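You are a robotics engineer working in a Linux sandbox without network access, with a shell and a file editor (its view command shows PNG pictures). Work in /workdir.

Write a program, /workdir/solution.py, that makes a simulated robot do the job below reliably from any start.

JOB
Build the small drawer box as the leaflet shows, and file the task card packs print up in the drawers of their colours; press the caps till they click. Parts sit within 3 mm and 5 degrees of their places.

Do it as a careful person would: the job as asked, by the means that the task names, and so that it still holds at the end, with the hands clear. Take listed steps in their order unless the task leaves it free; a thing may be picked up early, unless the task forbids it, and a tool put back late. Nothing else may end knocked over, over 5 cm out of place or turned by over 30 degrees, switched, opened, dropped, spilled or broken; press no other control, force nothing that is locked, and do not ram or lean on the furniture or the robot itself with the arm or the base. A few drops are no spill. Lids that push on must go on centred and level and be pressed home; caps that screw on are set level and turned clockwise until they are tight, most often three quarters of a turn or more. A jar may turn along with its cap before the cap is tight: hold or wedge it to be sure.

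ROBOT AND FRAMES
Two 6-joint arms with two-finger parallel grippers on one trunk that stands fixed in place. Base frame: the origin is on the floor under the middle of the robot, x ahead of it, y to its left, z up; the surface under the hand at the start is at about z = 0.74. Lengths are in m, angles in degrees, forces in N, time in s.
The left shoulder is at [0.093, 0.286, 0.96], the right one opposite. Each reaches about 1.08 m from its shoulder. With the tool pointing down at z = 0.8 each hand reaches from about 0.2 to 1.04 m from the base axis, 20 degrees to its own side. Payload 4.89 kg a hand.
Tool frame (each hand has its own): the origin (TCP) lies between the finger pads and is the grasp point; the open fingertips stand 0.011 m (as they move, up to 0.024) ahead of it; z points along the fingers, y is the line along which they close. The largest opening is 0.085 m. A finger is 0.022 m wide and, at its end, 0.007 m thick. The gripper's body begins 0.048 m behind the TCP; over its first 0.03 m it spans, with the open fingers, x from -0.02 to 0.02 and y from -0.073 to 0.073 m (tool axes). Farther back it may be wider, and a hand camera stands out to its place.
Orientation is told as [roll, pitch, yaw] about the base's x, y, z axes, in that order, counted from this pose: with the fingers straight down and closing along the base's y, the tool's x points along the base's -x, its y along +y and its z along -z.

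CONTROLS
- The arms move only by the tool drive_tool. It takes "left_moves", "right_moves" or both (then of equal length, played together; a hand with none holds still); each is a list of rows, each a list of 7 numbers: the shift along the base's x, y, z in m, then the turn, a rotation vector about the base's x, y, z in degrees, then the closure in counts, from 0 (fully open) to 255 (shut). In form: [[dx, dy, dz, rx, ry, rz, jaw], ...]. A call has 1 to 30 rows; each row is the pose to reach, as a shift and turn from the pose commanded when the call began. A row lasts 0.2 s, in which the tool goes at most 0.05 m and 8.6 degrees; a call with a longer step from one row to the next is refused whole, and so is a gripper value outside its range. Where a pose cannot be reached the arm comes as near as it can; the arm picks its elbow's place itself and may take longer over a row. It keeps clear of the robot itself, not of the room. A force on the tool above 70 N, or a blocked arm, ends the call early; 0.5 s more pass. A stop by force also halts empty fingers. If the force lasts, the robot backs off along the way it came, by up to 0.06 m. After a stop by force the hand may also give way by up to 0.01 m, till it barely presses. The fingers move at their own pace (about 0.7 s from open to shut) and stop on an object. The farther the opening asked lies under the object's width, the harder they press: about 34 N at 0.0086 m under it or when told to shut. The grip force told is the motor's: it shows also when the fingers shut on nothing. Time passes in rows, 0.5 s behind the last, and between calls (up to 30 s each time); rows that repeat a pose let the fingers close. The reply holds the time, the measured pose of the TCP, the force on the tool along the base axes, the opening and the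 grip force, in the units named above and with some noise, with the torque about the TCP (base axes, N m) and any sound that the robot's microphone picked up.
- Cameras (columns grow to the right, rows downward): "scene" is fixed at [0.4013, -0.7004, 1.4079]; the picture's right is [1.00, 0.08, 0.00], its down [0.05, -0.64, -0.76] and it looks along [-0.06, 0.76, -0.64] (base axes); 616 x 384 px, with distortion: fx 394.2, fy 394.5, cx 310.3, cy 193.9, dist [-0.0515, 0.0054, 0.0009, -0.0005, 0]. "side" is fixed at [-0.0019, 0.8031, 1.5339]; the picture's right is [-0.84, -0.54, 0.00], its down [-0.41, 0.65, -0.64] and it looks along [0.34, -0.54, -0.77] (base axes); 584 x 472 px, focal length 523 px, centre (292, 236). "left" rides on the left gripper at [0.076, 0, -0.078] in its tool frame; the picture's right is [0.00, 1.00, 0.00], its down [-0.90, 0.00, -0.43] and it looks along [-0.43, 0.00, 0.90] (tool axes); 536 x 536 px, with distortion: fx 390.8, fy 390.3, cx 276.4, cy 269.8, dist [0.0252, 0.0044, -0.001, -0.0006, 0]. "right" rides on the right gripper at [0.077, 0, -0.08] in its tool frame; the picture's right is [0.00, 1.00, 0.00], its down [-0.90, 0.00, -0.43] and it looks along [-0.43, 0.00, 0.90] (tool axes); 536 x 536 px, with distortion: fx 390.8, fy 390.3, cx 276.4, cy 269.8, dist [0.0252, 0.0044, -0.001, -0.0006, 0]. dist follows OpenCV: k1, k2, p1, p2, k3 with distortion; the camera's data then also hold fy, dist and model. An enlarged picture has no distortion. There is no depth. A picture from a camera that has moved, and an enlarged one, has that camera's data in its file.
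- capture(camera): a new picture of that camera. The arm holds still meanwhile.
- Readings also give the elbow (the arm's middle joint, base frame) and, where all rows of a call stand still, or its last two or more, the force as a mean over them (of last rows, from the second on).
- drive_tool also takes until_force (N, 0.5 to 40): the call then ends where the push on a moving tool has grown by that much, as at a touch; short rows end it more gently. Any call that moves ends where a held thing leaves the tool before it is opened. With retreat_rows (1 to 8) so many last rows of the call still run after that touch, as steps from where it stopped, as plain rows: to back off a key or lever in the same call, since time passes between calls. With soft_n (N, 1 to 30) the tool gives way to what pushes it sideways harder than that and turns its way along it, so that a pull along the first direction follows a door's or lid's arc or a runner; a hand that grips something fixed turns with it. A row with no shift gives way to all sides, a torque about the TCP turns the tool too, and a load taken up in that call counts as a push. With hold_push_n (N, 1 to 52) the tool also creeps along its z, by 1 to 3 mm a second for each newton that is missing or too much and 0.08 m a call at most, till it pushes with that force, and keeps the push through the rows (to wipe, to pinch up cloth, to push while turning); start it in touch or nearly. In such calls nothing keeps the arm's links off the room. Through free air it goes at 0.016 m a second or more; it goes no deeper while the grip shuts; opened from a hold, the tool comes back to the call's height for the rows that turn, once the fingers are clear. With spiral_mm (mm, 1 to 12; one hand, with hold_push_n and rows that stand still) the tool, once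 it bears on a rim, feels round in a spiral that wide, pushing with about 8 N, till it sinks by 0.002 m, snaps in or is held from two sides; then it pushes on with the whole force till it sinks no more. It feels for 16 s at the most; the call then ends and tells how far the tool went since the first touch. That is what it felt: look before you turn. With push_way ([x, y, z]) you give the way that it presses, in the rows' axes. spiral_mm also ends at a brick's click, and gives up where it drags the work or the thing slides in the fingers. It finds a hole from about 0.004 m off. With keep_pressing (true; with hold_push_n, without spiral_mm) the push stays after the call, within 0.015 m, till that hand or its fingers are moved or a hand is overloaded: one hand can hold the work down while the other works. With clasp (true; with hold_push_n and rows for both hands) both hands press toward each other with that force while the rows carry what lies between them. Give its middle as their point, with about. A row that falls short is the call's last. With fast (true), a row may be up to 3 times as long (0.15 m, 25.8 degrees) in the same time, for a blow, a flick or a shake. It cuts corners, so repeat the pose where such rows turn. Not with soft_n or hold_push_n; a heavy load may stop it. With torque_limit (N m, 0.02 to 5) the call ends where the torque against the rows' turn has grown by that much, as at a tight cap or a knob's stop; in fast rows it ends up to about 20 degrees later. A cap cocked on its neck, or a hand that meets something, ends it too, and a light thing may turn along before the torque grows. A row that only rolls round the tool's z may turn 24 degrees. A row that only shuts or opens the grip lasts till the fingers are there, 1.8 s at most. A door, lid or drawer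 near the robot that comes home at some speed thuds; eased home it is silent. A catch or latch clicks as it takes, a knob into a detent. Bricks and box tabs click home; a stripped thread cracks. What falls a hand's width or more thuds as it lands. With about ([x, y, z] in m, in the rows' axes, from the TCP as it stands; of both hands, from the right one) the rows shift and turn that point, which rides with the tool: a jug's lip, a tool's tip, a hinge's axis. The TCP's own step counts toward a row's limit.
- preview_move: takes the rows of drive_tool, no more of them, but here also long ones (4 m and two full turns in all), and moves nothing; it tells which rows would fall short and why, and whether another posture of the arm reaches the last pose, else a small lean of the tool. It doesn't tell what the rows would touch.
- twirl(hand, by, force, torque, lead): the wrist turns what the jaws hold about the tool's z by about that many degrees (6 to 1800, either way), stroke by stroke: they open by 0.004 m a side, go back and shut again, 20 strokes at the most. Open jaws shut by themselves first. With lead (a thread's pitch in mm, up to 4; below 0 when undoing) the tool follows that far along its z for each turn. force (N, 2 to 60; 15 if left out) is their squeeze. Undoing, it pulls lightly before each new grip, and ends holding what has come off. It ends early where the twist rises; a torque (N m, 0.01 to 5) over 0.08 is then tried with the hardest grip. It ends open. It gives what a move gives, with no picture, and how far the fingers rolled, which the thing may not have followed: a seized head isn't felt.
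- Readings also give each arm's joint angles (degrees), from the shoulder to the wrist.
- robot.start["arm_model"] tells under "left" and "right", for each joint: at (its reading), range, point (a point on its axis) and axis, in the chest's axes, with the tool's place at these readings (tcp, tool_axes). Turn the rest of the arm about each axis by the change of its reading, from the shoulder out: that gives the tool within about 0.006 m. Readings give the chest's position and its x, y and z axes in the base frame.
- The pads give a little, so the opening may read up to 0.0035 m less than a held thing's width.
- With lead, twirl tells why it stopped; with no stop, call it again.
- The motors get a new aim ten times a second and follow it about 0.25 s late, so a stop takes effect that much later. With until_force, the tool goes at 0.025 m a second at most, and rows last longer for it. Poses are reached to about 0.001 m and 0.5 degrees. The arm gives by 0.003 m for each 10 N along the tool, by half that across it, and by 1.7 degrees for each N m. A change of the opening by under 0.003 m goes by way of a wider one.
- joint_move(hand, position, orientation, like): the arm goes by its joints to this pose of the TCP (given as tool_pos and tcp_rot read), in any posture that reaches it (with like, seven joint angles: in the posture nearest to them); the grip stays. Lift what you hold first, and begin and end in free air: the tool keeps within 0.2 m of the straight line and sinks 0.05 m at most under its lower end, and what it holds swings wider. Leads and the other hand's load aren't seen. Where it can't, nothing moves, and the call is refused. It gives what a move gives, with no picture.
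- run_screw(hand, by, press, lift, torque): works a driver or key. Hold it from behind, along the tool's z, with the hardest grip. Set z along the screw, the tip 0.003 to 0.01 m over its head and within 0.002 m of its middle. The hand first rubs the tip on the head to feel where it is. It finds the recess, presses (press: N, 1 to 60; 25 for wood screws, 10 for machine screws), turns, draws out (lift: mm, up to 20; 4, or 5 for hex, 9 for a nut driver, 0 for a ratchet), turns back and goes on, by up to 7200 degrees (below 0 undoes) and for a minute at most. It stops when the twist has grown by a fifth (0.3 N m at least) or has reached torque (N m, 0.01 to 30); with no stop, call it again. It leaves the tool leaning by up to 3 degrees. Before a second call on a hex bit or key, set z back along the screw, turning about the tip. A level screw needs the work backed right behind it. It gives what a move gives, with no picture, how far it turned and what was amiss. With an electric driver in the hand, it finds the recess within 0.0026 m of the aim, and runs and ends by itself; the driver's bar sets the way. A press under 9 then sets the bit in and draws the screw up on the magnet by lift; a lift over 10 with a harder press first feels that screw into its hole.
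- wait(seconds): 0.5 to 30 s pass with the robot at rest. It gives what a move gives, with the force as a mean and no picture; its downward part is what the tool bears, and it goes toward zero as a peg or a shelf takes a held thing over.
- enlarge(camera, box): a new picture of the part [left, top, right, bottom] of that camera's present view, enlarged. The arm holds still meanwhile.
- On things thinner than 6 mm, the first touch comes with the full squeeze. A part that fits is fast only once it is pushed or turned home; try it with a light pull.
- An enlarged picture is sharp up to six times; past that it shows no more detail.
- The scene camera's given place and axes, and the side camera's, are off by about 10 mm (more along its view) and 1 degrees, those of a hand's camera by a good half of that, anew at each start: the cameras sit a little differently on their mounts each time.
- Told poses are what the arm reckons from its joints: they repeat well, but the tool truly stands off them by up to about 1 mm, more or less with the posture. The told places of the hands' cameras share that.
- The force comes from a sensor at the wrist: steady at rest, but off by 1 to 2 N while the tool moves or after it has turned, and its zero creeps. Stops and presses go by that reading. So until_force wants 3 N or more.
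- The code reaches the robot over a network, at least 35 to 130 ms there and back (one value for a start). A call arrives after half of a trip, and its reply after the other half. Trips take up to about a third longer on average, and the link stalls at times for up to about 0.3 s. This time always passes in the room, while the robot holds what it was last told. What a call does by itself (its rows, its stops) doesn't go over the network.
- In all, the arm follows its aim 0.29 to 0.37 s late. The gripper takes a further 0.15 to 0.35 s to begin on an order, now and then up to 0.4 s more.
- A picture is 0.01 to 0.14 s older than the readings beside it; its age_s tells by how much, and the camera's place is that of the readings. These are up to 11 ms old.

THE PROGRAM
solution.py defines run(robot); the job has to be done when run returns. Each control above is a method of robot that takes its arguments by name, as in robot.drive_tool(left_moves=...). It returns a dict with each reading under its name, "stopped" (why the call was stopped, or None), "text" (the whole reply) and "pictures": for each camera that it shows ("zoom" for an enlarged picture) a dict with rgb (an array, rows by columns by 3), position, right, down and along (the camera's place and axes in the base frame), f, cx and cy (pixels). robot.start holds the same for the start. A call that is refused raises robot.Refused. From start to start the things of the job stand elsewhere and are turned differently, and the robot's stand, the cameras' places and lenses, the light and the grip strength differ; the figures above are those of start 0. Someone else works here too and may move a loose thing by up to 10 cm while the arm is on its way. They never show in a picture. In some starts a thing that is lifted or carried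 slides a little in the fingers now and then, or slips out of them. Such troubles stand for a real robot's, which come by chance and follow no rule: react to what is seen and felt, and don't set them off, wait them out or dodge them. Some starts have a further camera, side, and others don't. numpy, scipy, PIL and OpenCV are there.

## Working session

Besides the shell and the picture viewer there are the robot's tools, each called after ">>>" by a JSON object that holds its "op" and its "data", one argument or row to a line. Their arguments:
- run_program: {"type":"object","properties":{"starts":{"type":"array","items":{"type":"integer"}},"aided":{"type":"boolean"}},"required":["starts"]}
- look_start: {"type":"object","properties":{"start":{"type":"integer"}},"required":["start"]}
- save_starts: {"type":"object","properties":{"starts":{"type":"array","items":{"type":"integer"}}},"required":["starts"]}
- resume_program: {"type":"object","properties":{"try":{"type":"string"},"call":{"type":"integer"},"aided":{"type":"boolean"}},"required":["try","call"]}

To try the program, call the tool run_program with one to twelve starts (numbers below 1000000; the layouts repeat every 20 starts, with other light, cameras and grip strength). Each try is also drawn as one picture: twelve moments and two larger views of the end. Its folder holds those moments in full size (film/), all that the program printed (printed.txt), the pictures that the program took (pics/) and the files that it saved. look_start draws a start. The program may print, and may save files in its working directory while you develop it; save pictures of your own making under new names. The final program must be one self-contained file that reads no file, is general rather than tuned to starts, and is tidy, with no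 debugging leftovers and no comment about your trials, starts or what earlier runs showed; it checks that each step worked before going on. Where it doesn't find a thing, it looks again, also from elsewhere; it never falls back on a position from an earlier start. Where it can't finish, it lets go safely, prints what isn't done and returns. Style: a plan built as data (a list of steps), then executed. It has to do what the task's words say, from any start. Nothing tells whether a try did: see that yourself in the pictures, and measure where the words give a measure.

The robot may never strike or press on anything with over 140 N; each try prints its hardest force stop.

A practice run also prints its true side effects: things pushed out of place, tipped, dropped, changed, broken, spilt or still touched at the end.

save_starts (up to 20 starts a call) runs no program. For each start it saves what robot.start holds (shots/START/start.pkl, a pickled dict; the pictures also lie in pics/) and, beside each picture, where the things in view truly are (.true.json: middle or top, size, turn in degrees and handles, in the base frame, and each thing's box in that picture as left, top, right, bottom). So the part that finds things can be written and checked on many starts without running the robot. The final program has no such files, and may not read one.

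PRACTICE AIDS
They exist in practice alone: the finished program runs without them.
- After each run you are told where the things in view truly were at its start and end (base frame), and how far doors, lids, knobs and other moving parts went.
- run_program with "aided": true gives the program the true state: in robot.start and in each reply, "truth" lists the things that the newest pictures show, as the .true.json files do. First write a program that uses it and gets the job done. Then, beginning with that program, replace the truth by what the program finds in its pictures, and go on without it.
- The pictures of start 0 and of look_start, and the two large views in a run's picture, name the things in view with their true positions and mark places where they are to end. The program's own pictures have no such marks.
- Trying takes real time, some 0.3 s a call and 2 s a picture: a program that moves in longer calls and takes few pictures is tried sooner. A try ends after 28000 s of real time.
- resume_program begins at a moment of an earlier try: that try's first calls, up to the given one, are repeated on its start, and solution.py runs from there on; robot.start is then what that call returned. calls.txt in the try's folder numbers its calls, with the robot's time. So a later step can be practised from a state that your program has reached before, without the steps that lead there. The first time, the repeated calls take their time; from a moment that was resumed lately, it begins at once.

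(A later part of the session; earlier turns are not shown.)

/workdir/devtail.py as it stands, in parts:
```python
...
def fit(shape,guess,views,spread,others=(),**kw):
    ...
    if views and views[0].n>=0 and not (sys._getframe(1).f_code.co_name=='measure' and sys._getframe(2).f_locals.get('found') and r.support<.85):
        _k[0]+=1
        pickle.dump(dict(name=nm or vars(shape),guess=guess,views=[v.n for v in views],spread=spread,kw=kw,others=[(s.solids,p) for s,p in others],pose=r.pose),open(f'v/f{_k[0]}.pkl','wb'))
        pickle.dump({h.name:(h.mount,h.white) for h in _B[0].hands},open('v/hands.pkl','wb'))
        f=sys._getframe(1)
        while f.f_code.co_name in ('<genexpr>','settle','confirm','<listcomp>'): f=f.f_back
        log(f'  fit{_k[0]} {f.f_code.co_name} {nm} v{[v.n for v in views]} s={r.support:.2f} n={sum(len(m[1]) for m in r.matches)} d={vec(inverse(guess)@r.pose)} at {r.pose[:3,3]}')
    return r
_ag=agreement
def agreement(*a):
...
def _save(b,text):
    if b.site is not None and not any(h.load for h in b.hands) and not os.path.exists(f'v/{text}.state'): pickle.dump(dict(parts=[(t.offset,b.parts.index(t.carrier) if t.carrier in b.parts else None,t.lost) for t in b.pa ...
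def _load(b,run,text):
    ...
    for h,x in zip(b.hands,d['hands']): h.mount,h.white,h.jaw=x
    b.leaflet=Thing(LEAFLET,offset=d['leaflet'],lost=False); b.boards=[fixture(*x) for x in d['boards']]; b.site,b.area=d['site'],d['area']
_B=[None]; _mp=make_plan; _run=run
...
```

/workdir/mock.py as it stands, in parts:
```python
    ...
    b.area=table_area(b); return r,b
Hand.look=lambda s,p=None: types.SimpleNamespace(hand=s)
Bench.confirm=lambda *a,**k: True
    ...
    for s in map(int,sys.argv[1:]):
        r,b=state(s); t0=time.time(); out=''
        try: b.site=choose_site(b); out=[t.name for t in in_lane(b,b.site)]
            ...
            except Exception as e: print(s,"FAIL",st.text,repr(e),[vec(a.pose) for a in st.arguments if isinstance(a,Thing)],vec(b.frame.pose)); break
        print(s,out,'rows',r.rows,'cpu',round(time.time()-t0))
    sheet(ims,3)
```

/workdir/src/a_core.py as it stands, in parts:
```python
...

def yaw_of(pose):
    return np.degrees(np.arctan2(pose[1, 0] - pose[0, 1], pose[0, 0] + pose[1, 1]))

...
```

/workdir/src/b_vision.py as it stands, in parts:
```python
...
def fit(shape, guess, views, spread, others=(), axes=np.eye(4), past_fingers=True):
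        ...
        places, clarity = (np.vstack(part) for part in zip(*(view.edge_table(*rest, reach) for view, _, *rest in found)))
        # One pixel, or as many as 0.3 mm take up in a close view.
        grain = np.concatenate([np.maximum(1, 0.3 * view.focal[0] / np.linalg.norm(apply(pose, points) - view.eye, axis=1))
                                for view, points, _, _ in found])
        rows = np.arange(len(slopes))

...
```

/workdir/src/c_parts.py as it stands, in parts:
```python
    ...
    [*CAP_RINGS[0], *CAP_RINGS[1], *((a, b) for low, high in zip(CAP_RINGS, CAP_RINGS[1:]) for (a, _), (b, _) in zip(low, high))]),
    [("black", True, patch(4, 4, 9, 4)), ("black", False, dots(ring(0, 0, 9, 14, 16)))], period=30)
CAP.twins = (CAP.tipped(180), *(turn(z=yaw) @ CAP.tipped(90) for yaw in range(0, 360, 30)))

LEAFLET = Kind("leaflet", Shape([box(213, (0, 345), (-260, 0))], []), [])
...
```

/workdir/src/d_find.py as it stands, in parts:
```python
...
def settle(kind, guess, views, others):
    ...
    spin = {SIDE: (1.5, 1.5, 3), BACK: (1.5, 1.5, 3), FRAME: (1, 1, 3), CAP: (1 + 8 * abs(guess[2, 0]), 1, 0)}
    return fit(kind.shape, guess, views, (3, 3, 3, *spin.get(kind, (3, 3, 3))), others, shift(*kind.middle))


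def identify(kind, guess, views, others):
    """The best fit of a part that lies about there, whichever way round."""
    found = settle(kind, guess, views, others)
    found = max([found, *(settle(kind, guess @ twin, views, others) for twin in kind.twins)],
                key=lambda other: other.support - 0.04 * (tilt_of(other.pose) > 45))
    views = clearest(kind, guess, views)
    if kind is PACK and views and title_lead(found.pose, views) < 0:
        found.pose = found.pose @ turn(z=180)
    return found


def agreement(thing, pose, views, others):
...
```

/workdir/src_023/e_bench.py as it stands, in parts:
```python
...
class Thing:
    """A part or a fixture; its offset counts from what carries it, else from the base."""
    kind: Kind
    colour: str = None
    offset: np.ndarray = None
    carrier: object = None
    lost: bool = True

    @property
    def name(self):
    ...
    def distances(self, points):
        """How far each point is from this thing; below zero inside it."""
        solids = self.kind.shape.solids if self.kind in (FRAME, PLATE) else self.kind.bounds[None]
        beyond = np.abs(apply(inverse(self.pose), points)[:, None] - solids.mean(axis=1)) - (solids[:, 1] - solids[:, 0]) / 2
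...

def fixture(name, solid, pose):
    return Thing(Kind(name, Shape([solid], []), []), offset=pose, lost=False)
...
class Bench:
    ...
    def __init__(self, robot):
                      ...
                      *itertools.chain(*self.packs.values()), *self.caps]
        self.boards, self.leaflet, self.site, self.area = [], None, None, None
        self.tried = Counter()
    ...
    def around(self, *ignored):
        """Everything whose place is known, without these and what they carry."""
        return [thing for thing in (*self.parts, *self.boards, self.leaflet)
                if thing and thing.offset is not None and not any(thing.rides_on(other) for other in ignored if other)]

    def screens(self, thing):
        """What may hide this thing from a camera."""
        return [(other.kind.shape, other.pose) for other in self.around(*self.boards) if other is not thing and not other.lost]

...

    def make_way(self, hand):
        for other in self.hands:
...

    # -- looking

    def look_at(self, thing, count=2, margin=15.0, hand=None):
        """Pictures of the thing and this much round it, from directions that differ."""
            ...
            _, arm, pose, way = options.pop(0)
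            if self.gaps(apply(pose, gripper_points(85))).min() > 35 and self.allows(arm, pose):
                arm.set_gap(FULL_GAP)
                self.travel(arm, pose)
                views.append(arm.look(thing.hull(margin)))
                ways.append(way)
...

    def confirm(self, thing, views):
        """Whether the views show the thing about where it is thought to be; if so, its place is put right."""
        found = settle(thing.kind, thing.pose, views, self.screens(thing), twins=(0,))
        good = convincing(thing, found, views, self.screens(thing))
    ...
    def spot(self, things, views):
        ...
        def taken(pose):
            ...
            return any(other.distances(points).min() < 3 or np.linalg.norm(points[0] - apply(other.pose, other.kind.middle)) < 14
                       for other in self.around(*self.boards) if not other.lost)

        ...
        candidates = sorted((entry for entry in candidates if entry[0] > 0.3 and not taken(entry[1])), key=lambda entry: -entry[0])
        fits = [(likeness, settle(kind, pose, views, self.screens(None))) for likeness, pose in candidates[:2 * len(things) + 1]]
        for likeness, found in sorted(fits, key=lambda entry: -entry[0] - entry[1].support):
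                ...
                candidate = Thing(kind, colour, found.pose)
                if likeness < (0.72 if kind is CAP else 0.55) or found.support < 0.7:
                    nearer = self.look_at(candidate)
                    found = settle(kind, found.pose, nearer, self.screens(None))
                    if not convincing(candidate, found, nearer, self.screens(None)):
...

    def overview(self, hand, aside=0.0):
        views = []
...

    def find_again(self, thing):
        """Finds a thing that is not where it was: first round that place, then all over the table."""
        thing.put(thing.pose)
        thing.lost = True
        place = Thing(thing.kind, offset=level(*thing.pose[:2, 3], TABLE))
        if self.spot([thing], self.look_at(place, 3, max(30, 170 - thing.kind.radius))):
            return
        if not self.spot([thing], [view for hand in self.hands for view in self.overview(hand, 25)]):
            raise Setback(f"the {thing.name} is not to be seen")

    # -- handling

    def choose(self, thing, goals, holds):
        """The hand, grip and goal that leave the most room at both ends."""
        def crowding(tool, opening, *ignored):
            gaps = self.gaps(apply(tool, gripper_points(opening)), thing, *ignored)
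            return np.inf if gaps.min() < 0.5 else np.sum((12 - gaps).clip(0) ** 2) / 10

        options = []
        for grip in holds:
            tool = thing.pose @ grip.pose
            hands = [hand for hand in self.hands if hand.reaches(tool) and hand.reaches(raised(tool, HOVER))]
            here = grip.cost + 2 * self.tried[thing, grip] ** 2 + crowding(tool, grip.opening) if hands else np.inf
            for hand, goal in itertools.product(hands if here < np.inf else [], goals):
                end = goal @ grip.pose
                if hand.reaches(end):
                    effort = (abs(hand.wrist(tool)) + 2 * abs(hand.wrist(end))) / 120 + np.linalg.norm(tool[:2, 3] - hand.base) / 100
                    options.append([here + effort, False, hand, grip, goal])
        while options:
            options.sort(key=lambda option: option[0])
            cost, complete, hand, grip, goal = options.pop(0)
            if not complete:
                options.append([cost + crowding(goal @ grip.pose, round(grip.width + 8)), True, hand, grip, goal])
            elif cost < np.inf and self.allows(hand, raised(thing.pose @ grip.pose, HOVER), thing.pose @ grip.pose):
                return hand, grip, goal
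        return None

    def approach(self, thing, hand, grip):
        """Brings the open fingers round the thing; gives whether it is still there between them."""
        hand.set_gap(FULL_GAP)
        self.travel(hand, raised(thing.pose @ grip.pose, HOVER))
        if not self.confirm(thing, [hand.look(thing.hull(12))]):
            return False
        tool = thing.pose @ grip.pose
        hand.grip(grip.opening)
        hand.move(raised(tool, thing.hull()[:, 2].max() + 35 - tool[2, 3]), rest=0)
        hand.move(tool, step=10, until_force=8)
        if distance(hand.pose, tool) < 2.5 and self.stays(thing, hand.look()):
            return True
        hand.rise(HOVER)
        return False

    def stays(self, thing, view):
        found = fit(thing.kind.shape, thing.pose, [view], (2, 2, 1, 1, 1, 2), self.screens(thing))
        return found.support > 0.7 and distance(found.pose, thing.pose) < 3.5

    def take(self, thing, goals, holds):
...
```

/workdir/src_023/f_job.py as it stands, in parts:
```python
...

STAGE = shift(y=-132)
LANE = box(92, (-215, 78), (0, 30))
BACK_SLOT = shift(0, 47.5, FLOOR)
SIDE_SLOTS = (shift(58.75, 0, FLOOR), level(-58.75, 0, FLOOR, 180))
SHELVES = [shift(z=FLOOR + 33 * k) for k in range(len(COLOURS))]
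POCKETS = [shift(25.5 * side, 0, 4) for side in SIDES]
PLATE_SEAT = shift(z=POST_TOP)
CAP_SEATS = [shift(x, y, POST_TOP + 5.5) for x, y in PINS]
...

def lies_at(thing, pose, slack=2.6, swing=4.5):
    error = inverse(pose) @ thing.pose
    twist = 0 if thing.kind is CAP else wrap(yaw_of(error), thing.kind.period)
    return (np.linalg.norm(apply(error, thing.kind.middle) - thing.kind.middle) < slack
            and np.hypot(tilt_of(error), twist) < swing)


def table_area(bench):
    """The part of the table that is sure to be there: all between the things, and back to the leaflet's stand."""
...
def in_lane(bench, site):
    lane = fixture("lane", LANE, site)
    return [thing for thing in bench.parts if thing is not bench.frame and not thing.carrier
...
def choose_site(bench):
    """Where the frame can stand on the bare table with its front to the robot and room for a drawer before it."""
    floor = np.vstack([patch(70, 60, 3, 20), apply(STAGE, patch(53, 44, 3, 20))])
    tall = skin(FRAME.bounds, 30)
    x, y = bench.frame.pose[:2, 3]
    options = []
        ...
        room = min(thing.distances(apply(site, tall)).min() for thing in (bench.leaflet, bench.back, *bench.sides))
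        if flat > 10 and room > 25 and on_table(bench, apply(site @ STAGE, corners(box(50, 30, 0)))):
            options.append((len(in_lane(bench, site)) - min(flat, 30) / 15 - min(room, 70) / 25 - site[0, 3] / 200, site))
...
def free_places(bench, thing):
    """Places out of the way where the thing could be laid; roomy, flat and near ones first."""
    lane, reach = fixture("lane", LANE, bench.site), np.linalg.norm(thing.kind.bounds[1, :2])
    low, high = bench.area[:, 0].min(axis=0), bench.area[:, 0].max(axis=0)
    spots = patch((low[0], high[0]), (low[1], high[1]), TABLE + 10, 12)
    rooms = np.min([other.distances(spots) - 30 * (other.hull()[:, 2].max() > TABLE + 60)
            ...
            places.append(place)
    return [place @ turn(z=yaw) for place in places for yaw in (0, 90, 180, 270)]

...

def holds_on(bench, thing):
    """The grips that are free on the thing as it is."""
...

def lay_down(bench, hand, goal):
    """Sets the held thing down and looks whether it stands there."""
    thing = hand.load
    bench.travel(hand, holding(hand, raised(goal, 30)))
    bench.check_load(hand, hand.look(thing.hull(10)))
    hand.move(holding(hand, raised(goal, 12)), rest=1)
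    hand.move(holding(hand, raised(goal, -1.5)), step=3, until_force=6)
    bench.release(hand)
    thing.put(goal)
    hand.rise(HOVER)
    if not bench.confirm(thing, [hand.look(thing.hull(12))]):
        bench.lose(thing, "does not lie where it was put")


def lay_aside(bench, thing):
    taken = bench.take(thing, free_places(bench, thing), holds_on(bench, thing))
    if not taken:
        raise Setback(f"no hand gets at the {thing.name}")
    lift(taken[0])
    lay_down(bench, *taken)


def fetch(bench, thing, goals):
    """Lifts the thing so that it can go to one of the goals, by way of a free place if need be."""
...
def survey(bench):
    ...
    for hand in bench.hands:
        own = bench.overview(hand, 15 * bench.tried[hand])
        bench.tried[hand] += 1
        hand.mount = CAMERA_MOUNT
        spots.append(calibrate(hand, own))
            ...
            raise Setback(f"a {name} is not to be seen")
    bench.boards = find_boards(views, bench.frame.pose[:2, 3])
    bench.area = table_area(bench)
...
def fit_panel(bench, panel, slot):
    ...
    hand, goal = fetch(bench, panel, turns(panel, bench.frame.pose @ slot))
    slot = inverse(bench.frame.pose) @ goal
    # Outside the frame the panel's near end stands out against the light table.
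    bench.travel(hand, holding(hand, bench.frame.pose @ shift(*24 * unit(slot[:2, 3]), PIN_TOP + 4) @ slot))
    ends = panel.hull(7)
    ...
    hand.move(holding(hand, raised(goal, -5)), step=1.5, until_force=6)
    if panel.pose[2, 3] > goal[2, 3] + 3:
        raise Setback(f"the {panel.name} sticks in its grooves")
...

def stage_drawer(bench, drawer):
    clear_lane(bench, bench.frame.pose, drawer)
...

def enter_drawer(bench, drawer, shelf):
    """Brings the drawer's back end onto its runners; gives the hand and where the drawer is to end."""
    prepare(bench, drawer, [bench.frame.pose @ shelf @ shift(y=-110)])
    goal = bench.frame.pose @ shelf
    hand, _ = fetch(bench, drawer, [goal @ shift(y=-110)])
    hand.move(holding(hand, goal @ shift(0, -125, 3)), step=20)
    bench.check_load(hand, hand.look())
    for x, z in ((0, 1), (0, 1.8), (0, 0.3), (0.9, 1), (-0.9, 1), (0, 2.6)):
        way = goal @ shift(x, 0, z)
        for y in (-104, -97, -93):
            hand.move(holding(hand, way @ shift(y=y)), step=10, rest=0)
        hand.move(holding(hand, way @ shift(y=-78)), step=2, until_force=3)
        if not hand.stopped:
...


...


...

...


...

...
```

View /workdir/v/a.jpg

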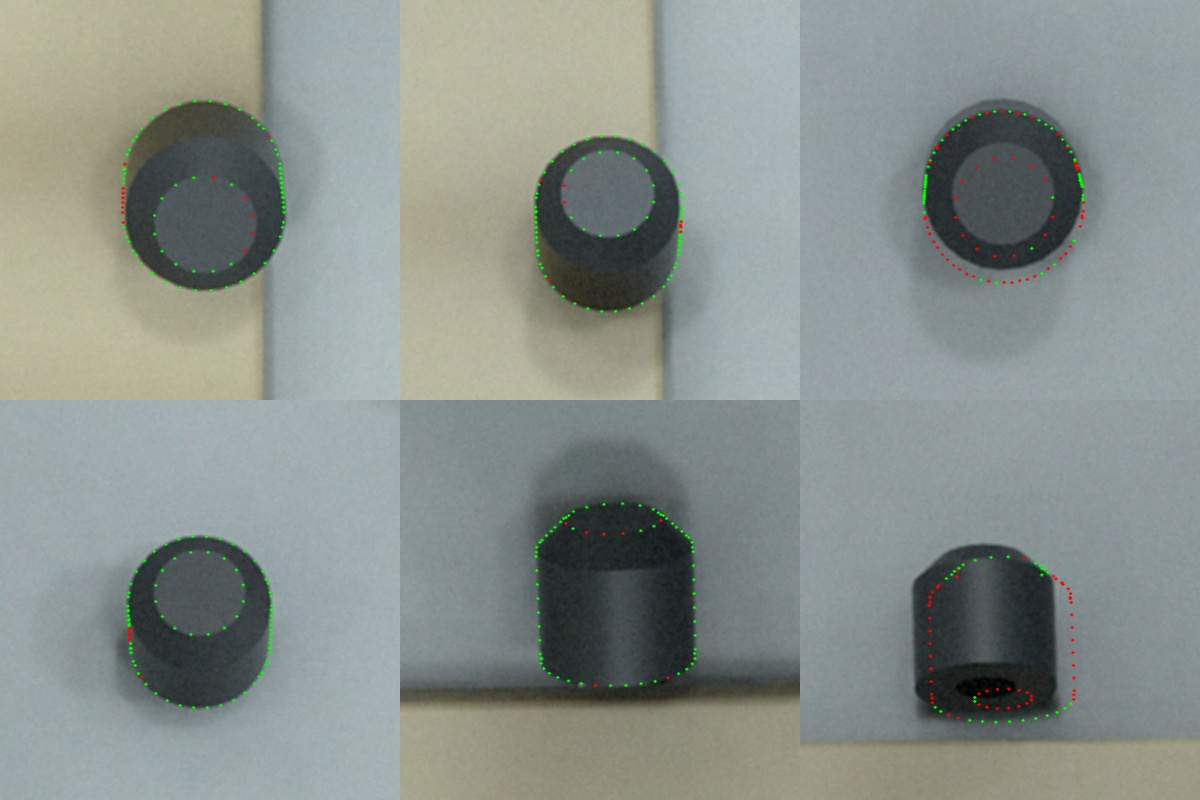

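```bash
cd /workdir && cat > e2.py <<'EOF'
from ed import *
sub('''        # One pixel, or as many as 0.3 mm take up in a close view.
        grain = np.concatenate([np.maximum(1, 0.3 * view.focal[0] / np.linalg.norm(apply(pose, points) - view.eye, axis=1))
                                for view, points, _, _ in found])
''','''        # One pixel, or as many as 0.3 mm take up, or as many as several views may disagree by.
        grain = np.concatenate([view.focal[0] * np.maximum(0.3 / np.linalg.norm(apply(pose, points) - view.eye, axis=1),
                                                           0.002 * (len(views) > 1)) for view, points, _, _ in found]).clip(1)
''')
sub('''CAP.twins = (CAP.tipped(180), *(turn(z=yaw) @ CAP.tipped(90) for yaw in range(0, 360, 30)))
''','')
sub('''dots(ring(0, 0, 9, 14, 16)))], period=30)''','''dots(ring(0, 0, 9, 14, 16)))],
    (turn(), turn(y=180), *(turn(z=yaw) @ turn(y=90) for yaw in range(0, 360, 30))), 30)''')
redef('identify','''
def identify(kind, guess, views, others):
    """The best fit of a part that lies about there, whichever way round."""
    found, middle = settle(kind, guess, views, others), level(*apply(guess, kind.middle), yaw_of(guess))
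    rivals = [settle(kind, middle @ twin @ shift(*-kind.middle), views, others) for twin in kind.twins]
    found = max([found, *rivals], key=lambda other: other.support + 0.03 * (other is found))
    views = clearest(kind, guess, views)
    if kind is PACK and views and title_lead(found.pose, views) < 0:
        found.pose = found.pose @ turn(z=180)
    return found
''')
sub('''def yaw_of(pose):
    return np.degrees(np.arctan2(pose[1, 0] - pose[0, 1], pose[0, 0] + pose[1, 1]))''','''def yaw_of(pose):
    return np.degrees(np.arctan2(pose[1, 0] - pose[0, 1], pose[0, 0] + pose[1, 1]))''')
# ---- bench
sub('''    """A part or a fixture; its offset counts from what carries it, else from the base."""''',
'''    """A part or a fixture; its offset counts from what carries it, else from the base.

    bound holds the carrier and the seat that it was last brought to.
    """''')
sub('''    lost: bool = True
''','''    lost: bool = True
    bound: tuple = None
''')
sub("solids = self.kind.shape.solids if self.kind in (FRAME, PLATE) else self.kind.bounds[None]","solids = self.kind.bounds[None] if self.kind in (DRAWER, CAP) else self.kind.shape.solids")
sub('''def fixture(name''','''def lies_at(thing, pose, slack=2.6, swing=4.5):
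    error = inverse(pose) @ thing.pose
    twist = 0 if thing.kind is CAP else wrap(yaw_of(error), thing.kind.period)
    return (np.linalg.norm(apply(error, thing.kind.middle) - thing.kind.middle) < slack
            and np.hypot(tilt_of(error), twist) < swing)


def fixture(name''')
s=open('src/f_job.py').read(); i=s.index('def lies_at'); j=s.index('def table_area'); open('src/f_job.py','w').write(s[:i]+s[j:])
sub("self.boards, self.leaflet, self.site, self.area = [], None, None, None","self.boards, self.racks, self.leaflet, self.site, self.area = [], [], None, None, None")
sub("(*self.parts, *self.boards, self.leaflet)","(*self.parts, *self.boards, *self.racks, self.leaflet)")
sub("for other in self.around(*self.boards) if other is not thing and not other.lost]","for other in self.known() if other is not thing]")
sub('''    def screens(self, thing):''','''    def known(self):
        return [thing for thing in self.around(*self.boards, *self.racks) if not thing.lost]

    def screens(self, thing):''')
sub("for other in self.around(*self.boards) if not other.lost)","for other in self.known())")
s=open('src/e_bench.py').read(); i=s.index('    def make_way'); j=s.index('    # -- looking')
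s=s[:i]+'''    def path(self, hand, start, goal):
        """Poses that go up, over everything in the way and down to the goal; a load stays as low as it can."""
        def clearance(a, b):
            poses = between(raised(a, -a[2, 3]), raised(b, -b[2, 3]), 25, 9)
            points = np.vstack([part for pose in poses for part in (hand.body(pose, gap)[::2], apply(pose, load))])
            lowest = max(floor, TABLE + 25 - points[:, 2].min())
            return next((z for z in np.arange(lowest, 1200, 15) if self.gaps(points + [0, 0, z], hand).min() > margin), 1200)

        ends = start[2, 3], goal[2, 3]
        gap, margin, floor = (hand.gap, 14, min(ends)) if hand.load else (FULL_GAP, 30, max(ends))
        load = apply(hand.load.offset, skin(hand.load.kind.bounds, 12)) if hand.load else np.zeros((1, 3))
        way = [start, *hand.swing(start, raised(goal, ends[0] - ends[1]))]
        heights = np.array([ends[0], *map(clearance, way, way[1:]), ends[1]])
        heights = np.minimum(np.maximum.accumulate(heights), np.maximum.accumulate(heights[::-1])[::-1])
        poses = [start]
        for pose, z in zip([*way[1:], goal], heights[1:]):
            if abs(z - poses[-1][2, 3]) > 0.1:
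                corner = raised(poses[-1], z - poses[-1][2, 3])
                poses += [poses[-1], *between(poses[-1], corner, 45, 8), corner]
            poses.append(raised(pose, z - pose[2, 3]))
        return [*poses[1:], goal]

    def route(self, hand, goal):
        """Takes the hand to the goal, if need be by way of open air on its own side; gives whether it can."""
        poses = self.path(hand, hand.pose, goal)
        if not hand.follows(poses):
            via = tool_pose(450, 220 * hand.side, SAFE)
            poses = self.path(hand, hand.pose, via) + self.path(hand, via, goal)
            if not hand.follows(poses):
                return False
        hand.drive(poses)
        return True

    def make_way(self, hand):
        for other in sorted(self.hands, key=lambda other: other.pose[2, 3]):
            if other is not hand and distance(other.pose, other.rest) > 30:
                self.route(other, other.rest)

    def travel(self, hand, goal):
        self.make_way(hand)
        if not self.route(hand, goal):
            raise Setback(f"the {hand.name} hand finds no way")

'''+s[j:]
open('src/e_bench.py','w').write(s)
sub('''            if self.gaps(apply(pose, gripper_points(85))).min() > 35 and self.allows(arm, pose):
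                arm.set_gap(FULL_GAP)
                self.travel(arm, pose)
                views.append''','''            if self.peer(arm, pose):
                views.append''')
sub('''    def look_at(self''','''    def peer(self, hand, pose):
        """Takes the open hand to a place to look from, if it can go there."""
        if self.gaps(hand.body(pose, FULL_GAP)).min() < 35:
            return False
        self.make_way(hand)
        hand.set_gap(FULL_GAP)
        return self.route(hand, pose)

    def look_at(self''')
redef('overview','''
    def overview(self, hand):
        """Pictures of this hand's half of the table, each time from slightly other places."""
        aside = 20 * wrap(self.tried[hand], 3) + 10
        self.tried[hand] += 1
        poses = [tool_pose(x + aside, y * hand.side + 40 + aside, z, yaw * hand.side, lean) for x, y, z, yaw, lean in SURVEY]
        return [hand.look() for pose in poses if self.peer(hand, pose @ shift(*-CAMERA_MOUNT[:3, 3]))]
''')
sub("aside = 20 * wrap(self.tried[hand], 3) + 10","aside = 25 * wrap(self.tried[hand], 3)")
sub("self.overview(hand, 25)","self.overview(hand)")
sub('''        own = bench.overview(hand, 15 * bench.tried[hand])
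        bench.tried[hand] += 1
''','''        own = bench.overview(hand)
''')
sub("settle(thing.kind, thing.pose, views, self.screens(thing), twins=(0,))","method(thing.kind, thing.pose, views, self.screens(thing))")
sub("def confirm(self, thing, views):","def confirm(self, thing, views, method=settle):")
sub("fits = [(likeness, settle(","fits = [(likeness, identify(")
sub("found = settle(kind, found.pose, nearer","found = identify(kind, found.pose, nearer")
sub("or found.support < 0.7:","or found.support < 0.7 or tilt_of(found.pose) > 45:")
redef('find_again','''
    def find_again(self, thing):
        """Finds a thing that is not where it was: in its seat, round that place or anywhere on the table."""
        place = Thing(thing.kind, offset=level(*thing.pose[:2, 3], TABLE))
        if thing.bound:
            seated = Thing(thing.kind, thing.colour, thing.bound[1], thing.bound[0])
            if distance(seated.pose, raised(place.pose, seated.pose[2, 3] - TABLE)) < 60:
                found = identify(thing.kind, seated.pose, self.look_at(seated), self.screens(thing))
                if found.support > 0.8:
                    thing.put(found.pose, seated.carrier)
                    return
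        thing.put(thing.pose)
        thing.lost = True
        if self.spot([thing], self.look_at(place, 3, max(30, 170 - thing.kind.radius))):
            return
        if not self.spot([thing], [view for hand in self.hands for view in self.overview(hand)]):
            raise Setback(f"the {thing.name} is not to be seen")
''')
redef('choose','''
    def choose(self, thing, goals, holds):
        """The hand, grip and goal that leave the most room at both ends."""
        def crowding(hand, tool, opening):
            points = hand.body(tool, opening)
            gaps = self.gaps(points, thing)
            return np.inf if min(gaps.min(), points[:, 2].min() - TABLE + 1) < 0.5 else np.sum((12 - gaps).clip(0) ** 2) / 10

        def suits(hand, tool):
            return tilt_of(tool @ DOWN) < 52 and hand.reaches(tool) and hand.reaches(raised(tool, HOVER))

        options = []
        for grip, hand in itertools.product(holds, self.hands):
            tool = thing.pose @ grip.pose
            cost = grip.cost + 2 * self.tried[thing, grip] ** 2 + crowding(hand, tool, grip.opening) if suits(hand, tool) else np.inf
            for goal in goals if cost < np.inf else []:
                end = goal @ grip.pose
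                if suits(hand, end):
                    effort = (abs(hand.wrist(tool)) + 2 * abs(hand.wrist(end))) / 120 + np.linalg.norm(tool[:2, 3] - hand.base) / 100
                    options.append([cost + effort, False, hand, grip, goal])
        while options:
            options.sort(key=lambda option: option[0])
            cost, complete, hand, grip, goal = options.pop(0)
            tool, end = thing.pose @ grip.pose, goal @ grip.pose
            if not complete:
                options.append([cost + crowding(hand, end, min(grip.width + 8, FULL_GAP)), True, hand, grip, goal])
            elif cost < np.inf:
                self.make_way(hand)
                if hand.follows(hand.swing(hand.pose, tool)[::-3][::-1] + hand.swing(tool, end)[::-3][::-1]):
                    return hand, grip, goal
        return None
''')
redef('approach','''
    def approach(self, thing, hand, grip):
        """Brings the open fingers round the thing; gives whether it is still there between them."""
        hand.set_gap(FULL_GAP)
        self.travel(hand, raised(thing.pose @ grip.pose, HOVER))
        thought = thing.pose
        if not self.confirm(thing, [hand.look(thing.hull(12))], identify):
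            return False
        if not lies_at(thing, thought, 15, 15):
            raise Setback(f"the {thing.name} lies otherwise than it seemed")
        tool = thing.pose @ grip.pose
        hand.grip(grip.opening)
        hand.move(raised(tool, thing.hull()[:, 2].max() + 35 - tool[2, 3]), rest=0)
        hand.move(tool, step=10, until_force=8)
        if distance(hand.pose, tool) < 2.5 and self.stays(thing, hand.look()):
            return True
        hand.rise(HOVER)
        return False
''')
sub("return found.support > 0.7 and distance(found.pose, thing.pose) < 3.5","return found.support > 0.65 and distance(found.pose, thing.pose) < 3.5")
# ---- job
sub('''STAGE = shift(y=-132)
LANE = box(92, (-215, 78), (0, 30))
''','''LANE = Kind("lane", Shape([box(88, 76, (0, 30)), box(66, (-184, 0), (0, 30))], []), [])
''')
sub("POCKETS =","AJAR = (-58, -58, -58, -20)\nPOCKETS =")
sub('''lane = fixture("lane", LANE, site)''','''lane = Thing(LANE, offset=site)''')
sub('''fixture("lane", LANE, bench.site)''','''Thing(LANE, offset=bench.site)''')
sub('''    floor = np.vstack([patch(70, 60, 3, 20), apply(STAGE, patch(53, 44, 3, 20))])
    tall = skin(FRAME.bounds, 30)
''','''    floor, tall = patch(70, 60, 3, 20), skin(FRAME.bounds, 30)
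''')
sub("on_table(bench, apply(site @ STAGE, corners(box(50, 30, 0))))","site[0, 3] > 390 and on_table(bench, apply(site, corners(BASE)))")
sub("spots = patch((low[0], high[0]),","spots = patch((max(low[0], 240), high[0]),")
sub('''    return [place @ turn(z=yaw) for place in places for yaw in (0, 90, 180, 270)]''','''    rests = [raised(thing.kind.tipped(tip), DROP) for tip in ((90, -90) if tilt_of(thing.pose) > 135 else (0,))]
    return [place @ turn(z=yaw) @ rest for place in places for yaw in range(0, 360, 45) for rest in rests]''')
sub('''"""Places out of the way where the thing could be laid; roomy, flat and near ones first."""''','''"""Poses just over roomy, flat and near places where the thing could be laid; one that is upside down comes onto its side."""''')
sub("PLATE_SEAT =","DROP = 6.0\nPLATE_SEAT =")
redef('holds_on','')
redef('lay_down','''
def lay_down(bench, hand, goal):
    """Sets the held thing down and looks whether it stands there."""
    thing = hand.load
    bench.travel(hand, holding(hand, raised(goal, 30)))
    bench.check_load(hand, hand.look(thing.hull(10)))
    hand.move(holding(hand, raised(goal, 14)), rest=1)
    hand.move(holding(hand, raised(goal, -1.5)), step=2.5, until_force=5)
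    if tilt_of(hand.pose @ DOWN) > 40 and hand.stopped:
        hand.move(raised(hand.pose, 1.5), rest=0)
    bench.release(hand)
    thing.put(goal)
    hand.rise(HOVER)
    if not bench.confirm(thing, [hand.look(thing.hull(12))], identify):
        bench.lose(thing, "does not lie where it was put")
''')
redef('lay_aside','''
def lay_aside(bench, thing):
    taken = bench.take(thing, free_places(bench, thing), thing.kind.grips)
    if not taken:
        bench.lose(thing, "is out of reach")
    hand, goal = taken
    lift(hand)
    lay_down(bench, hand, raised(goal, -DROP))
''')
redef('fetch','''
def fetch(bench, thing, goals, holds=None):
    """Lifts the thing so that it can go to one of the goals, by way of free places if need be."""
    for _ in range(4):
        taken = bench.take(thing, goals, holds or thing.kind.grips)
        if taken:
            lift(taken[0])
            return taken
        if thing.kind not in (SIDE, BACK):
            lay_aside(bench, thing)
    bench.lose(thing, "is out of reach")
''')
redef('prepare','''
def prepare(bench, thing, goals, holds=None):
    """Measures the frame with the hand that is going to bring this thing to it."""
    choice = bench.choose(thing, goals, holds or thing.kind.grips)
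    measure_frame(bench, choice and choice[0])
''')
sub('''    bench.boards = find_boards(''','''    bench.racks = [fixture("rack", box(*((34, 12) if panel is bench.back else (16, 34)), (0, 42)), panel.pose)
                   for panel in (bench.back, *bench.sides)]
    bench.boards = find_boards(''')
sub('''    slot = inverse(bench.frame.pose) @ goal
''','''    slot = inverse(bench.frame.pose) @ goal
    panel.bound = bench.frame, slot
''')
sub("if panel.pose[2, 3] > goal[2, 3] + 3:","if panel.pose[2, 3] > goal[2, 3] + 12:")
s=open('src/f_job.py').read(); i=s.index('def stage_drawer'); j=s.index('def fit_plate')
s=s[:i]+'''def enter_drawer(bench, drawer, shelf):
    """Brings the drawer's back end onto its runners; gives the hand and the line that it went in on."""
    clear_lane(bench, bench.frame.pose, drawer)
    prepare(bench, drawer, [bench.frame.pose @ drawer.bound[1]], FRONT_GRIPS)
    hand, _ = fetch(bench, drawer, [bench.frame.pose @ drawer.bound[1]], FRONT_GRIPS)
    goal = bench.frame.pose @ shelf
    bench.travel(hand, holding(hand, goal @ shift(0, -122, 12)))
    bench.check_load(hand, hand.look())
    for x, z in ((0, 1), (0, 1.9), (0.9, 1), (-0.9, 1), (0, 0.2), (0.9, 2), (-0.9, 2), (0, 2.9), (1.8, 1), (-1.8, 1), (0, -0.6)):
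        way = goal @ shift(x, 0, z)
        for y in (-108, -99, -94):
            hand.move(holding(hand, way @ shift(y=y)), step=10, rest=0)
        hand.move(holding(hand, way @ shift(y=-74)), step=2, until_force=3)
        if not hand.stopped:
            return hand, way
    hand.move(holding(hand, goal @ shift(0, -122, 3)), step=10)
    raise Setback(f"the {drawer.name} catches at the opening")


def start_drawer(bench, drawer, shelf, ajar):
    drawer.bound = bench.frame, shelf @ shift(y=ajar)
    hand, way = enter_drawer(bench, drawer, shelf)
    hand.move(holding(hand, way @ shift(y=ajar)), step=4, until_force=8)
    bench.release(hand, bench.frame)
    drawer.offset = drawer.bound[1] @ turn(x=2)
    hand.rise(HOVER)
    views = bench.look_at(drawer, margin=50, hand=hand)
    bench.confirm(bench.frame, views)
    if not bench.confirm(drawer, views) or not on_shelf(bench, drawer, shelf, ajar):
        bench.lose(drawer, "does not rest on its runners")


def on_shelf(bench, drawer, shelf, ajar):
    return drawer.carrier is bench.frame and not drawer.lost and any(
        lies_at(drawer, bench.frame.pose @ shelf @ shift(y=y), 8, 9) for y in range(ajar, 1, 2))


def file_pack(bench, pack, drawer):
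    others = [other.pose for other in bench.parts if other.carrier is drawer and other is not pack]
    pocket = max(POCKETS, key=lambda place: min((distance(drawer.pose @ place, other) for other in others), default=0))
    pack.bound = drawer, pocket
    hand, goal = fetch(bench, pack, [drawer.pose @ raised(pocket, 21)])
    bench.travel(hand, holding(hand, goal @ shift(0, -38, 20)))
    view = hand.look()
    bench.check_load(hand, view)
    if not bench.confirm(drawer, [view]):
        bench.lose(drawer, "is not where it was")
    tools = [holding(hand, drawer.pose @ raised(pocket, height)) for height in np.arange(10, 26, 0.5)]
    tool = next((tool for tool in tools if bench.gaps(hand.body(tool, min(hand.gap + 9, FULL_GAP)), hand).min() > 1.3), None)
    if tool is None:
        raise Setback(f"the {pack.name} has slid too far in the fingers")
    hand.move(raised(tool, 22), step=15, rest=0)
    hand.move(raised(tool, 12), rest=0, until_force=6)
    hand.move(tool, step=3, until_force=4)
    if hand.stopped and distance(hand.pose, tool) > 3:
        bench.lose(drawer, "is in the way of the pack")
    leave_seated(bench, hand, drawer, pocket, 9)


def filed(bench, pack, drawer):
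    return pack.carrier is drawer and not pack.lost and any(lies_at(pack, drawer.pose @ pocket, 3, 5) for pocket in POCKETS)


def shut_drawer(bench, drawer, shelf):
    """Pushes the drawer home with a fingertip on each side of its knob."""
    def pushing(y):
        return bench.frame.pose @ shelf @ shift(y=y) @ PUSH

    def depth():
        return (inverse(bench.frame.pose) @ drawer.pose)[1, 3]

    hands = [hand for hand in bench.hands if hand.reaches(pushing(-90)) and hand.reaches(pushing(0))]
    hand = min(hands or bench.hands, key=lambda hand: np.linalg.norm(hand.base - drawer.pose[:2, 3]))
    measure_frame(bench, hand)
    bench.travel(hand, raised(pushing(depth() - 16), 40))
    hand.grip(36)
    hand.move(pushing(depth() - 14), step=15, rest=0)
    reach = 0.0
    for _ in range(3):
        hand.move(pushing(reach), step=3, until_force=5)
        hand.move(pushing(reach - 12), rest=0)
        if not bench.confirm(drawer, [hand.look()]) or depth() > -1.3:
            break
        reach = min(reach - depth(), 4)
    hand.move(pushing(depth() - 30), step=15, rest=0)
    hand.rise(HOVER)
    check_seated(bench, drawer, shelf, [])


'''+s[j:]
s=s.replace('''        hand.move(pushing(reach - 12), rest=0)
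''','''        drawer.put(bench.frame.pose @ shelf @ shift(y=reach - distance(hand.pose, pushing(reach))), bench.frame)
        hand.move(pushing(depth() - 12), rest=0)
''')
open('src/f_job.py','w').write(s)
sub('''    seat = inverse(bench.frame.pose) @ goal
''','''    seat = inverse(bench.frame.pose) @ goal
    plate.bound = bench.frame, seat
''')
redef('clear_hands','''
def clear_hands(bench):
    bench.make_way(None)
''')
sub("bench.rest_pose(hand)","hand.rest")
sub('''    for colour, shelf in zip(COLOURS, SHELVES):''','''    for colour, shelf, ajar in zip(COLOURS, SHELVES, AJAR):''')
sub('''Step(f"lay the {colour} drawer before the box", stage_drawer, staged, (drawer,))''','''Step(f"start the {colour} drawer on its runners", start_drawer, on_shelf, (drawer, shelf, ajar))''')
sub('''Step(f"slide in the {colour} drawer", slide_drawer,''','''Step(f"shut the {colour} drawer", shut_drawer,''')
sub("TRIES, ROUNDS = 5, 150","TRIES, ROUNDS = 6, 150")
sub('''    print("\\n".join(f"Not done: {step.text}." for step in open_steps()) or "The box is built and the packs are filed.")''',
'''    undone = "; ".join(step.text for step in open_steps())
    print(f"Not done: {undone}." if undone else "The box is built and the packs are filed.")''')
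EOF
python3 e2.py && sed -i "s/Hand.look=lambda s,p=None: types.SimpleNamespace(hand=s)/Hand.look=lambda s,p=None: types.SimpleNamespace(hand=s)\n_la=lay_aside\ndef lay_aside(b,t): ASIDE.append(t.name); _la(b,t)/; s/r,b=state(s); t0=time.time(); out=''/r,b=state(s); t0=time.time(); out=''; ASIDE=[]/; s/print(s,out,'rows'/print(s,len(out),ASIDE,b.site[:2,3],'rows'/" mock.py && ls st && time python3 mock.py 0 1 2 3 4 5 6 7 8 9
```

```text
0.pkl
1.pkl
2.pkl
3.pkl
4.pkl
5.pkl
6.pkl
7.pkl
8.pkl
9.pklTraceback (most recent call last):
  File "/workdir/mock.py", line 45, in <module>
    ims.append(plan_view(b))
               ~~~~~~~~~^^^
  File "/workdir/mock.py", line 37, in plan_view
    if b.site is not None: cv2.polylines(im,[cv2.convexHull(P(apply(b.site,corners(LANE))))],True,(0,0,255))
                                                                           ~~~~~~~^^^^^^
  File "/workdir/src/b_vision.py", line 11, in corners
    return np.array(list(itertools.product(*solid.T)))
                                            ^^^^^^^
AttributeError: 'Kind' object has no attribute 'T'

real	0m0.660s
user	0m0.775s
sys	0m0.048s
```

```bash
cd /workdir && sed -i "s/corners(LANE)/corners(LANE.bounds)/" mock.py && export OMP_NUM_THREADS=1 OPENBLAS_NUM_THREADS=1 && (timeout 550 python3 mock.py 0 1 2 3 4 & timeout 550 python3 mock.py 5 6 7 8 9; wait)
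```

```text
5 1 ['pink pack'] [517.58  95.66] rows 3061 cpu 9
6 0 [] [544.82 143.9 ] rows 2961 cpu 9
7 2 ['green drawer', 'blue pack', 'pink pack'] [436.21 149.63] rows 3076 cpu 11
8 1 ['green pack'] [571.9  176.25] rows 3039 cpu 9
9 2 ['green pack', 'cap'] [495.37  25.41] rows 3131 cpu 11
0 2 ['blue pack', 'cap'] [424.43 150.44] rows 3172 cpu 11
1 0 ['green pack'] [477.03  -1.51] rows 2840 cpu 9
2 1 ['cap', 'yellow pack', 'pink pack'] [491.83  98.51] rows 3134 cpu 12
3 0 [] [607.52 194.83] rows 2988 cpu 9
4 1 ['pink drawer', 'yellow drawer', 'blue drawer'] [441.9  210.27] rows 3146 cpu 10
```

```bash
cd /workdir && sed -i "s/site=b.site,area=b.area)/racks=[(t.name,t.kind.bounds,t.pose) for t in b.racks],bound=[t.bound and (b.parts.index(t.bound[0]),t.bound[1]) for t in b.parts],site=b.site,area=b.area)/; s/b.site,b.area=d\['site'\],d\['area'\]/b.site,b.area=d['site'],d['area']; b.racks=[fixture(*x) for x in d['racks']]\n    for t,x in zip(b.parts,d['bound']): t.bound=x and (b.parts[x[0]],x[1])/; s/'settle','confirm'/'settle','identify','confirm'/" devtail.py && python3 - <<'E'
s=open('/workdir/devtail.py').read()
s=s.replace("""        log(f'  fit{_k[0]} ""","""        if not _quiet[0]: log(f'  fit{_k[0]} """)
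s=s.replace("_ag=agreement","""_quiet=[0]; _id=identify
def identify(kind,guess,views,others):
    k=_k[0]; _quiet[0]=1
    try: r=_id(kind,guess,views,others)
    finally: _quiet[0]=0
    f=sys._getframe(1)
    while f.f_code.co_name in ('<genexpr>','confirm','<listcomp>'): f=f.f_back
    log(f'  fit{getattr(r,"k",0)} {f.f_code.co_name} id {kind.name} s={r.support:.2f} n={sum(len(m[1]) for m in r.matches)} d={vec(inverse(guess)@r.pose)} at {r.pose[:3,3]} tilt {tilt_of(r.pose):.0f}'); return r
_ag=agreement""")
s=s.replace("        _k[0]+=1\n","        _k[0]+=1; r.k=_k[0]\n")
open('/workdir/devtail.py','w').write(s)
E
cat > fails.sh <<'E'
#!/bin/bash
# fails.sh RUNNO
for d in /workdir/runs/$1_*; do echo "== $(basename $d)"; grep -E "FAIL|^END|Error" $d/log.txt | sed -E "s/Setback\(//; s/ \{.drive_tool.*//; s/[']//g; s/  +/ /g" | cut -c1-${2:-170}; done
E
chmod +x fails.sh; ./build.sh dev ""
```

```text
1767 solution.py
```

>>> {"op": "run_program", "data": {
  "starts": [2,13],
  "aided": true
}}

```text
start 2: the program ran to its end; ended at 61 s after 46 calls; force stops 0; side effects: none; picture: runs/024_start2/film.png
truly, at the start (base frame, m): drawer box frame middle [0.472, 0.088, 0.818], turned -77.0 degrees; side panel middle [0.485, -0.074, 0.81], turned -90.0 degrees; side panel middle [0.485, -0.154, 0.81], turned -90.0 degrees; back panel middle [0.485, -0.112, 0.81], turned -90.0 degrees; green card drawer middle [0.416, 0.28, 0.76], turned -90.0 degrees; green task card pack middle [0.266, 0.073, 0.749], turned 122.0 degrees; green task card pack middle [0.524, -0.25, 0.755], turned 38.0 degrees; yellow card drawer middle [0.455, 0.476, 0.76], turned 94.0 degrees; yellow task card pack middle [0.302, -0.012, 0.749], turned 77.0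 degrees; yellow task card pack middle [0.232, -0.434, 0.749], turned 150.0 degrees; pink card drawer middle [0.663, 0.432, 0.754], turned 174.0 degrees; pink task card pack middle [0.211, -0.274, 0.753], turned 11.0 degrees; pink task card pack middle [0.271, -0.075, 0.755], turned -87.0 degrees; blue card drawer middle [0.271, 0.237, 0.76], turned -19.0 degrees; blue task card pack middle [0.266, -0.193, 0.755], turned 83.0 degrees; blue task card pack middle [0.423, -0.239, 0.755], turned -79.0 degrees
truly, at the end (base frame, m): drawer box frame middle [0.472, 0.088, 0.818], turned -77.0 degrees; side panel middle [0.485, -0.074, 0.81], turned -90.0 degrees; side panel middle [0.485, -0.154, 0.81], turned -90.0 degrees; back panel middle [0.485, -0.112, 0.81], turned -90.0 degrees; green card drawer middle [0.416, 0.28, 0.76], turned -90.0 degrees; green task card pack middle [0.266, 0.073, 0.749], turned 122.0 degrees; green task card pack middle [0.524, -0.25, 0.755], turned 38.0 degrees; yellow card drawer middle [0.455, 0.476, 0.76], turned 94.0 degrees; yellow task card pack middle [0.302, -0.012, 0.749], turned 77.0 degrees; yellow task card pack middle [0.232, -0.434, 0.749], turned 150.0 degrees; pink card drawer middle [0.663, 0.432, 0.754], turned 174.0 degrees; pink task card pack middle [0.211, -0.274, 0.753], turned 11.0 degrees; pink task card pack middle [0.271, -0.075, 0.755], turned -87.0 degrees; blue card drawer middle [0.271, 0.237, 0.76], turned -19.0 degrees; blue task card pack middle [0.266, -0.193, 0.755], turned 83.0 degrees; blue task card pack middle [0.423, -0.239, 0.755], turned -79.0 degrees
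TypeError('fit() takes from 4 to 5 positional arguments but 6 were given')

start 13: the program ran to its end; ended at 59 s after 46 calls; force stops 0; side effects: none; picture: runs/024_start13/film.png
truly, at the start (base frame, m): drawer box frame middle [0.528, 0.155, 0.818], turned -96.0 degrees; side panel middle [0.535, -0.024, 0.81], turned -90.0 degrees; side panel middle [0.535, -0.104, 0.81], turned -90.0 degrees; back panel middle [0.535, -0.062, 0.81], turned -90.0 degrees; green card drawer middle [0.483, 0.328, 0.76], turned -89.0 degrees; green task card pack middle [0.423, 0.027, 0.752], turned 93.0 degrees; green task card pack middle [0.281, -0.314, 0.753], turned 98.0 degrees; yellow card drawer middle [0.307, 0.552, 0.76], turned -34.0 degrees; yellow task card pack middle [0.332, 0.022, 0.753], turned -75.0 degrees; yellow task card pack middle [0.303, -0.097, 0.755], turned 132.0 degrees; pink card drawer middle [0.625, 0.415, 0.758], turned -87.0 degrees; pink task card pack middle [0.309, -0.228, 0.755], turned 90.0 degrees; pink task card pack middle [0.396, 0.126, 0.749], turned 27.0 degrees; blue card drawer middle [0.341, 0.347, 0.76], turned -17.0 degrees; blue task card pack middle [0.485, -0.381, 0.749], turned -106.0 degrees; blue task card pack middle [0.42, -0.183, 0.755], turned -88.0 degrees
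truly, at the end (base frame, m): drawer box frame middle [0.528, 0.155, 0.818], turned -96.0 degrees; side panel middle [0.535, -0.024, 0.81], turned -90.0 degrees; side panel middle [0.535, -0.104, 0.81], turned -90.0 degrees; back panel middle [0.535, -0.062, 0.81], turned -90.0 degrees; green card drawer middle [0.483, 0.328, 0.76], turned -89.0 degrees; green task card pack middle [0.423, 0.027, 0.752], turned 93.0 degrees; green task card pack middle [0.281, -0.314, 0.753], turned 98.0 degrees; yellow card drawer middle [0.307, 0.552, 0.76], turned -34.0 degrees; yellow task card pack middle [0.332, 0.022, 0.753], turned -75.0 degrees; yellow task card pack middle [0.303, -0.097, 0.755], turned 132.0 degrees; pink card drawer middle [0.625, 0.415, 0.758], turned -87.0 degrees; pink task card pack middle [0.309, -0.228, 0.755], turned 90.0 degrees; pink task card pack middle [0.396, 0.126, 0.749], turned 27.0 degrees; blue card drawer middle [0.341, 0.347, 0.76], turned -17.0 degrees; blue task card pack middle [0.485, -0.381, 0.749], turned -106.0 degrees; blue task card pack middle [0.42, -0.183, 0.755], turned -88.0 degrees
TypeError('fit() takes from 4 to 5 positional arguments but 6 were given')
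```

```bash
cd /workdir && python3 - <<'E'
from ed import *
sub("others, shift(*kind.middle))","others, axes=shift(*kind.middle))")
import pickle
d=pickle.load(open('runs/023_start0/v/188.pkl','rb')); print(d['truth'][:3] if isinstance(d['truth'],list) else d['truth'])
print([t['name'] for t in d['truth']])
E
./build.sh dev ""
```

```text
[{'name': 'drawer box frame', 'centre': [0.427, 0.13, 0.818], 'size': [0.14, 0.12, 0.156], 'yaw': -89.0, 'tilt': 0, 'foot_top_z': [0.74, 0.896]}, {'name': 'side panel', 'centre': [0.426, 0.184, 0.816], 'size': [0.012, 0.086, 0.129], 'yaw': -89.0, 'tilt': 0, 'foot_top_z': [0.752, 0.881]}, {'name': 'side panel', 'centre': [0.427, 0.076, 0.816], 'size': [0.012, 0.086, 0.129], 'yaw': 90.0, 'tilt': 0, 'foot_top_z': [0.752, 0.881]}]
['drawer box frame', 'side panel', 'side panel', 'back panel', 'green card drawer', 'green task card pack', 'green task card pack', 'yellow card drawer', 'yellow task card pack', 'yellow task card pack', 'pink card drawer', 'pink task card pack', 'pink task card pack', 'blue card drawer', 'blue task card pack', 'blue task card pack']
1767 solution.py
```

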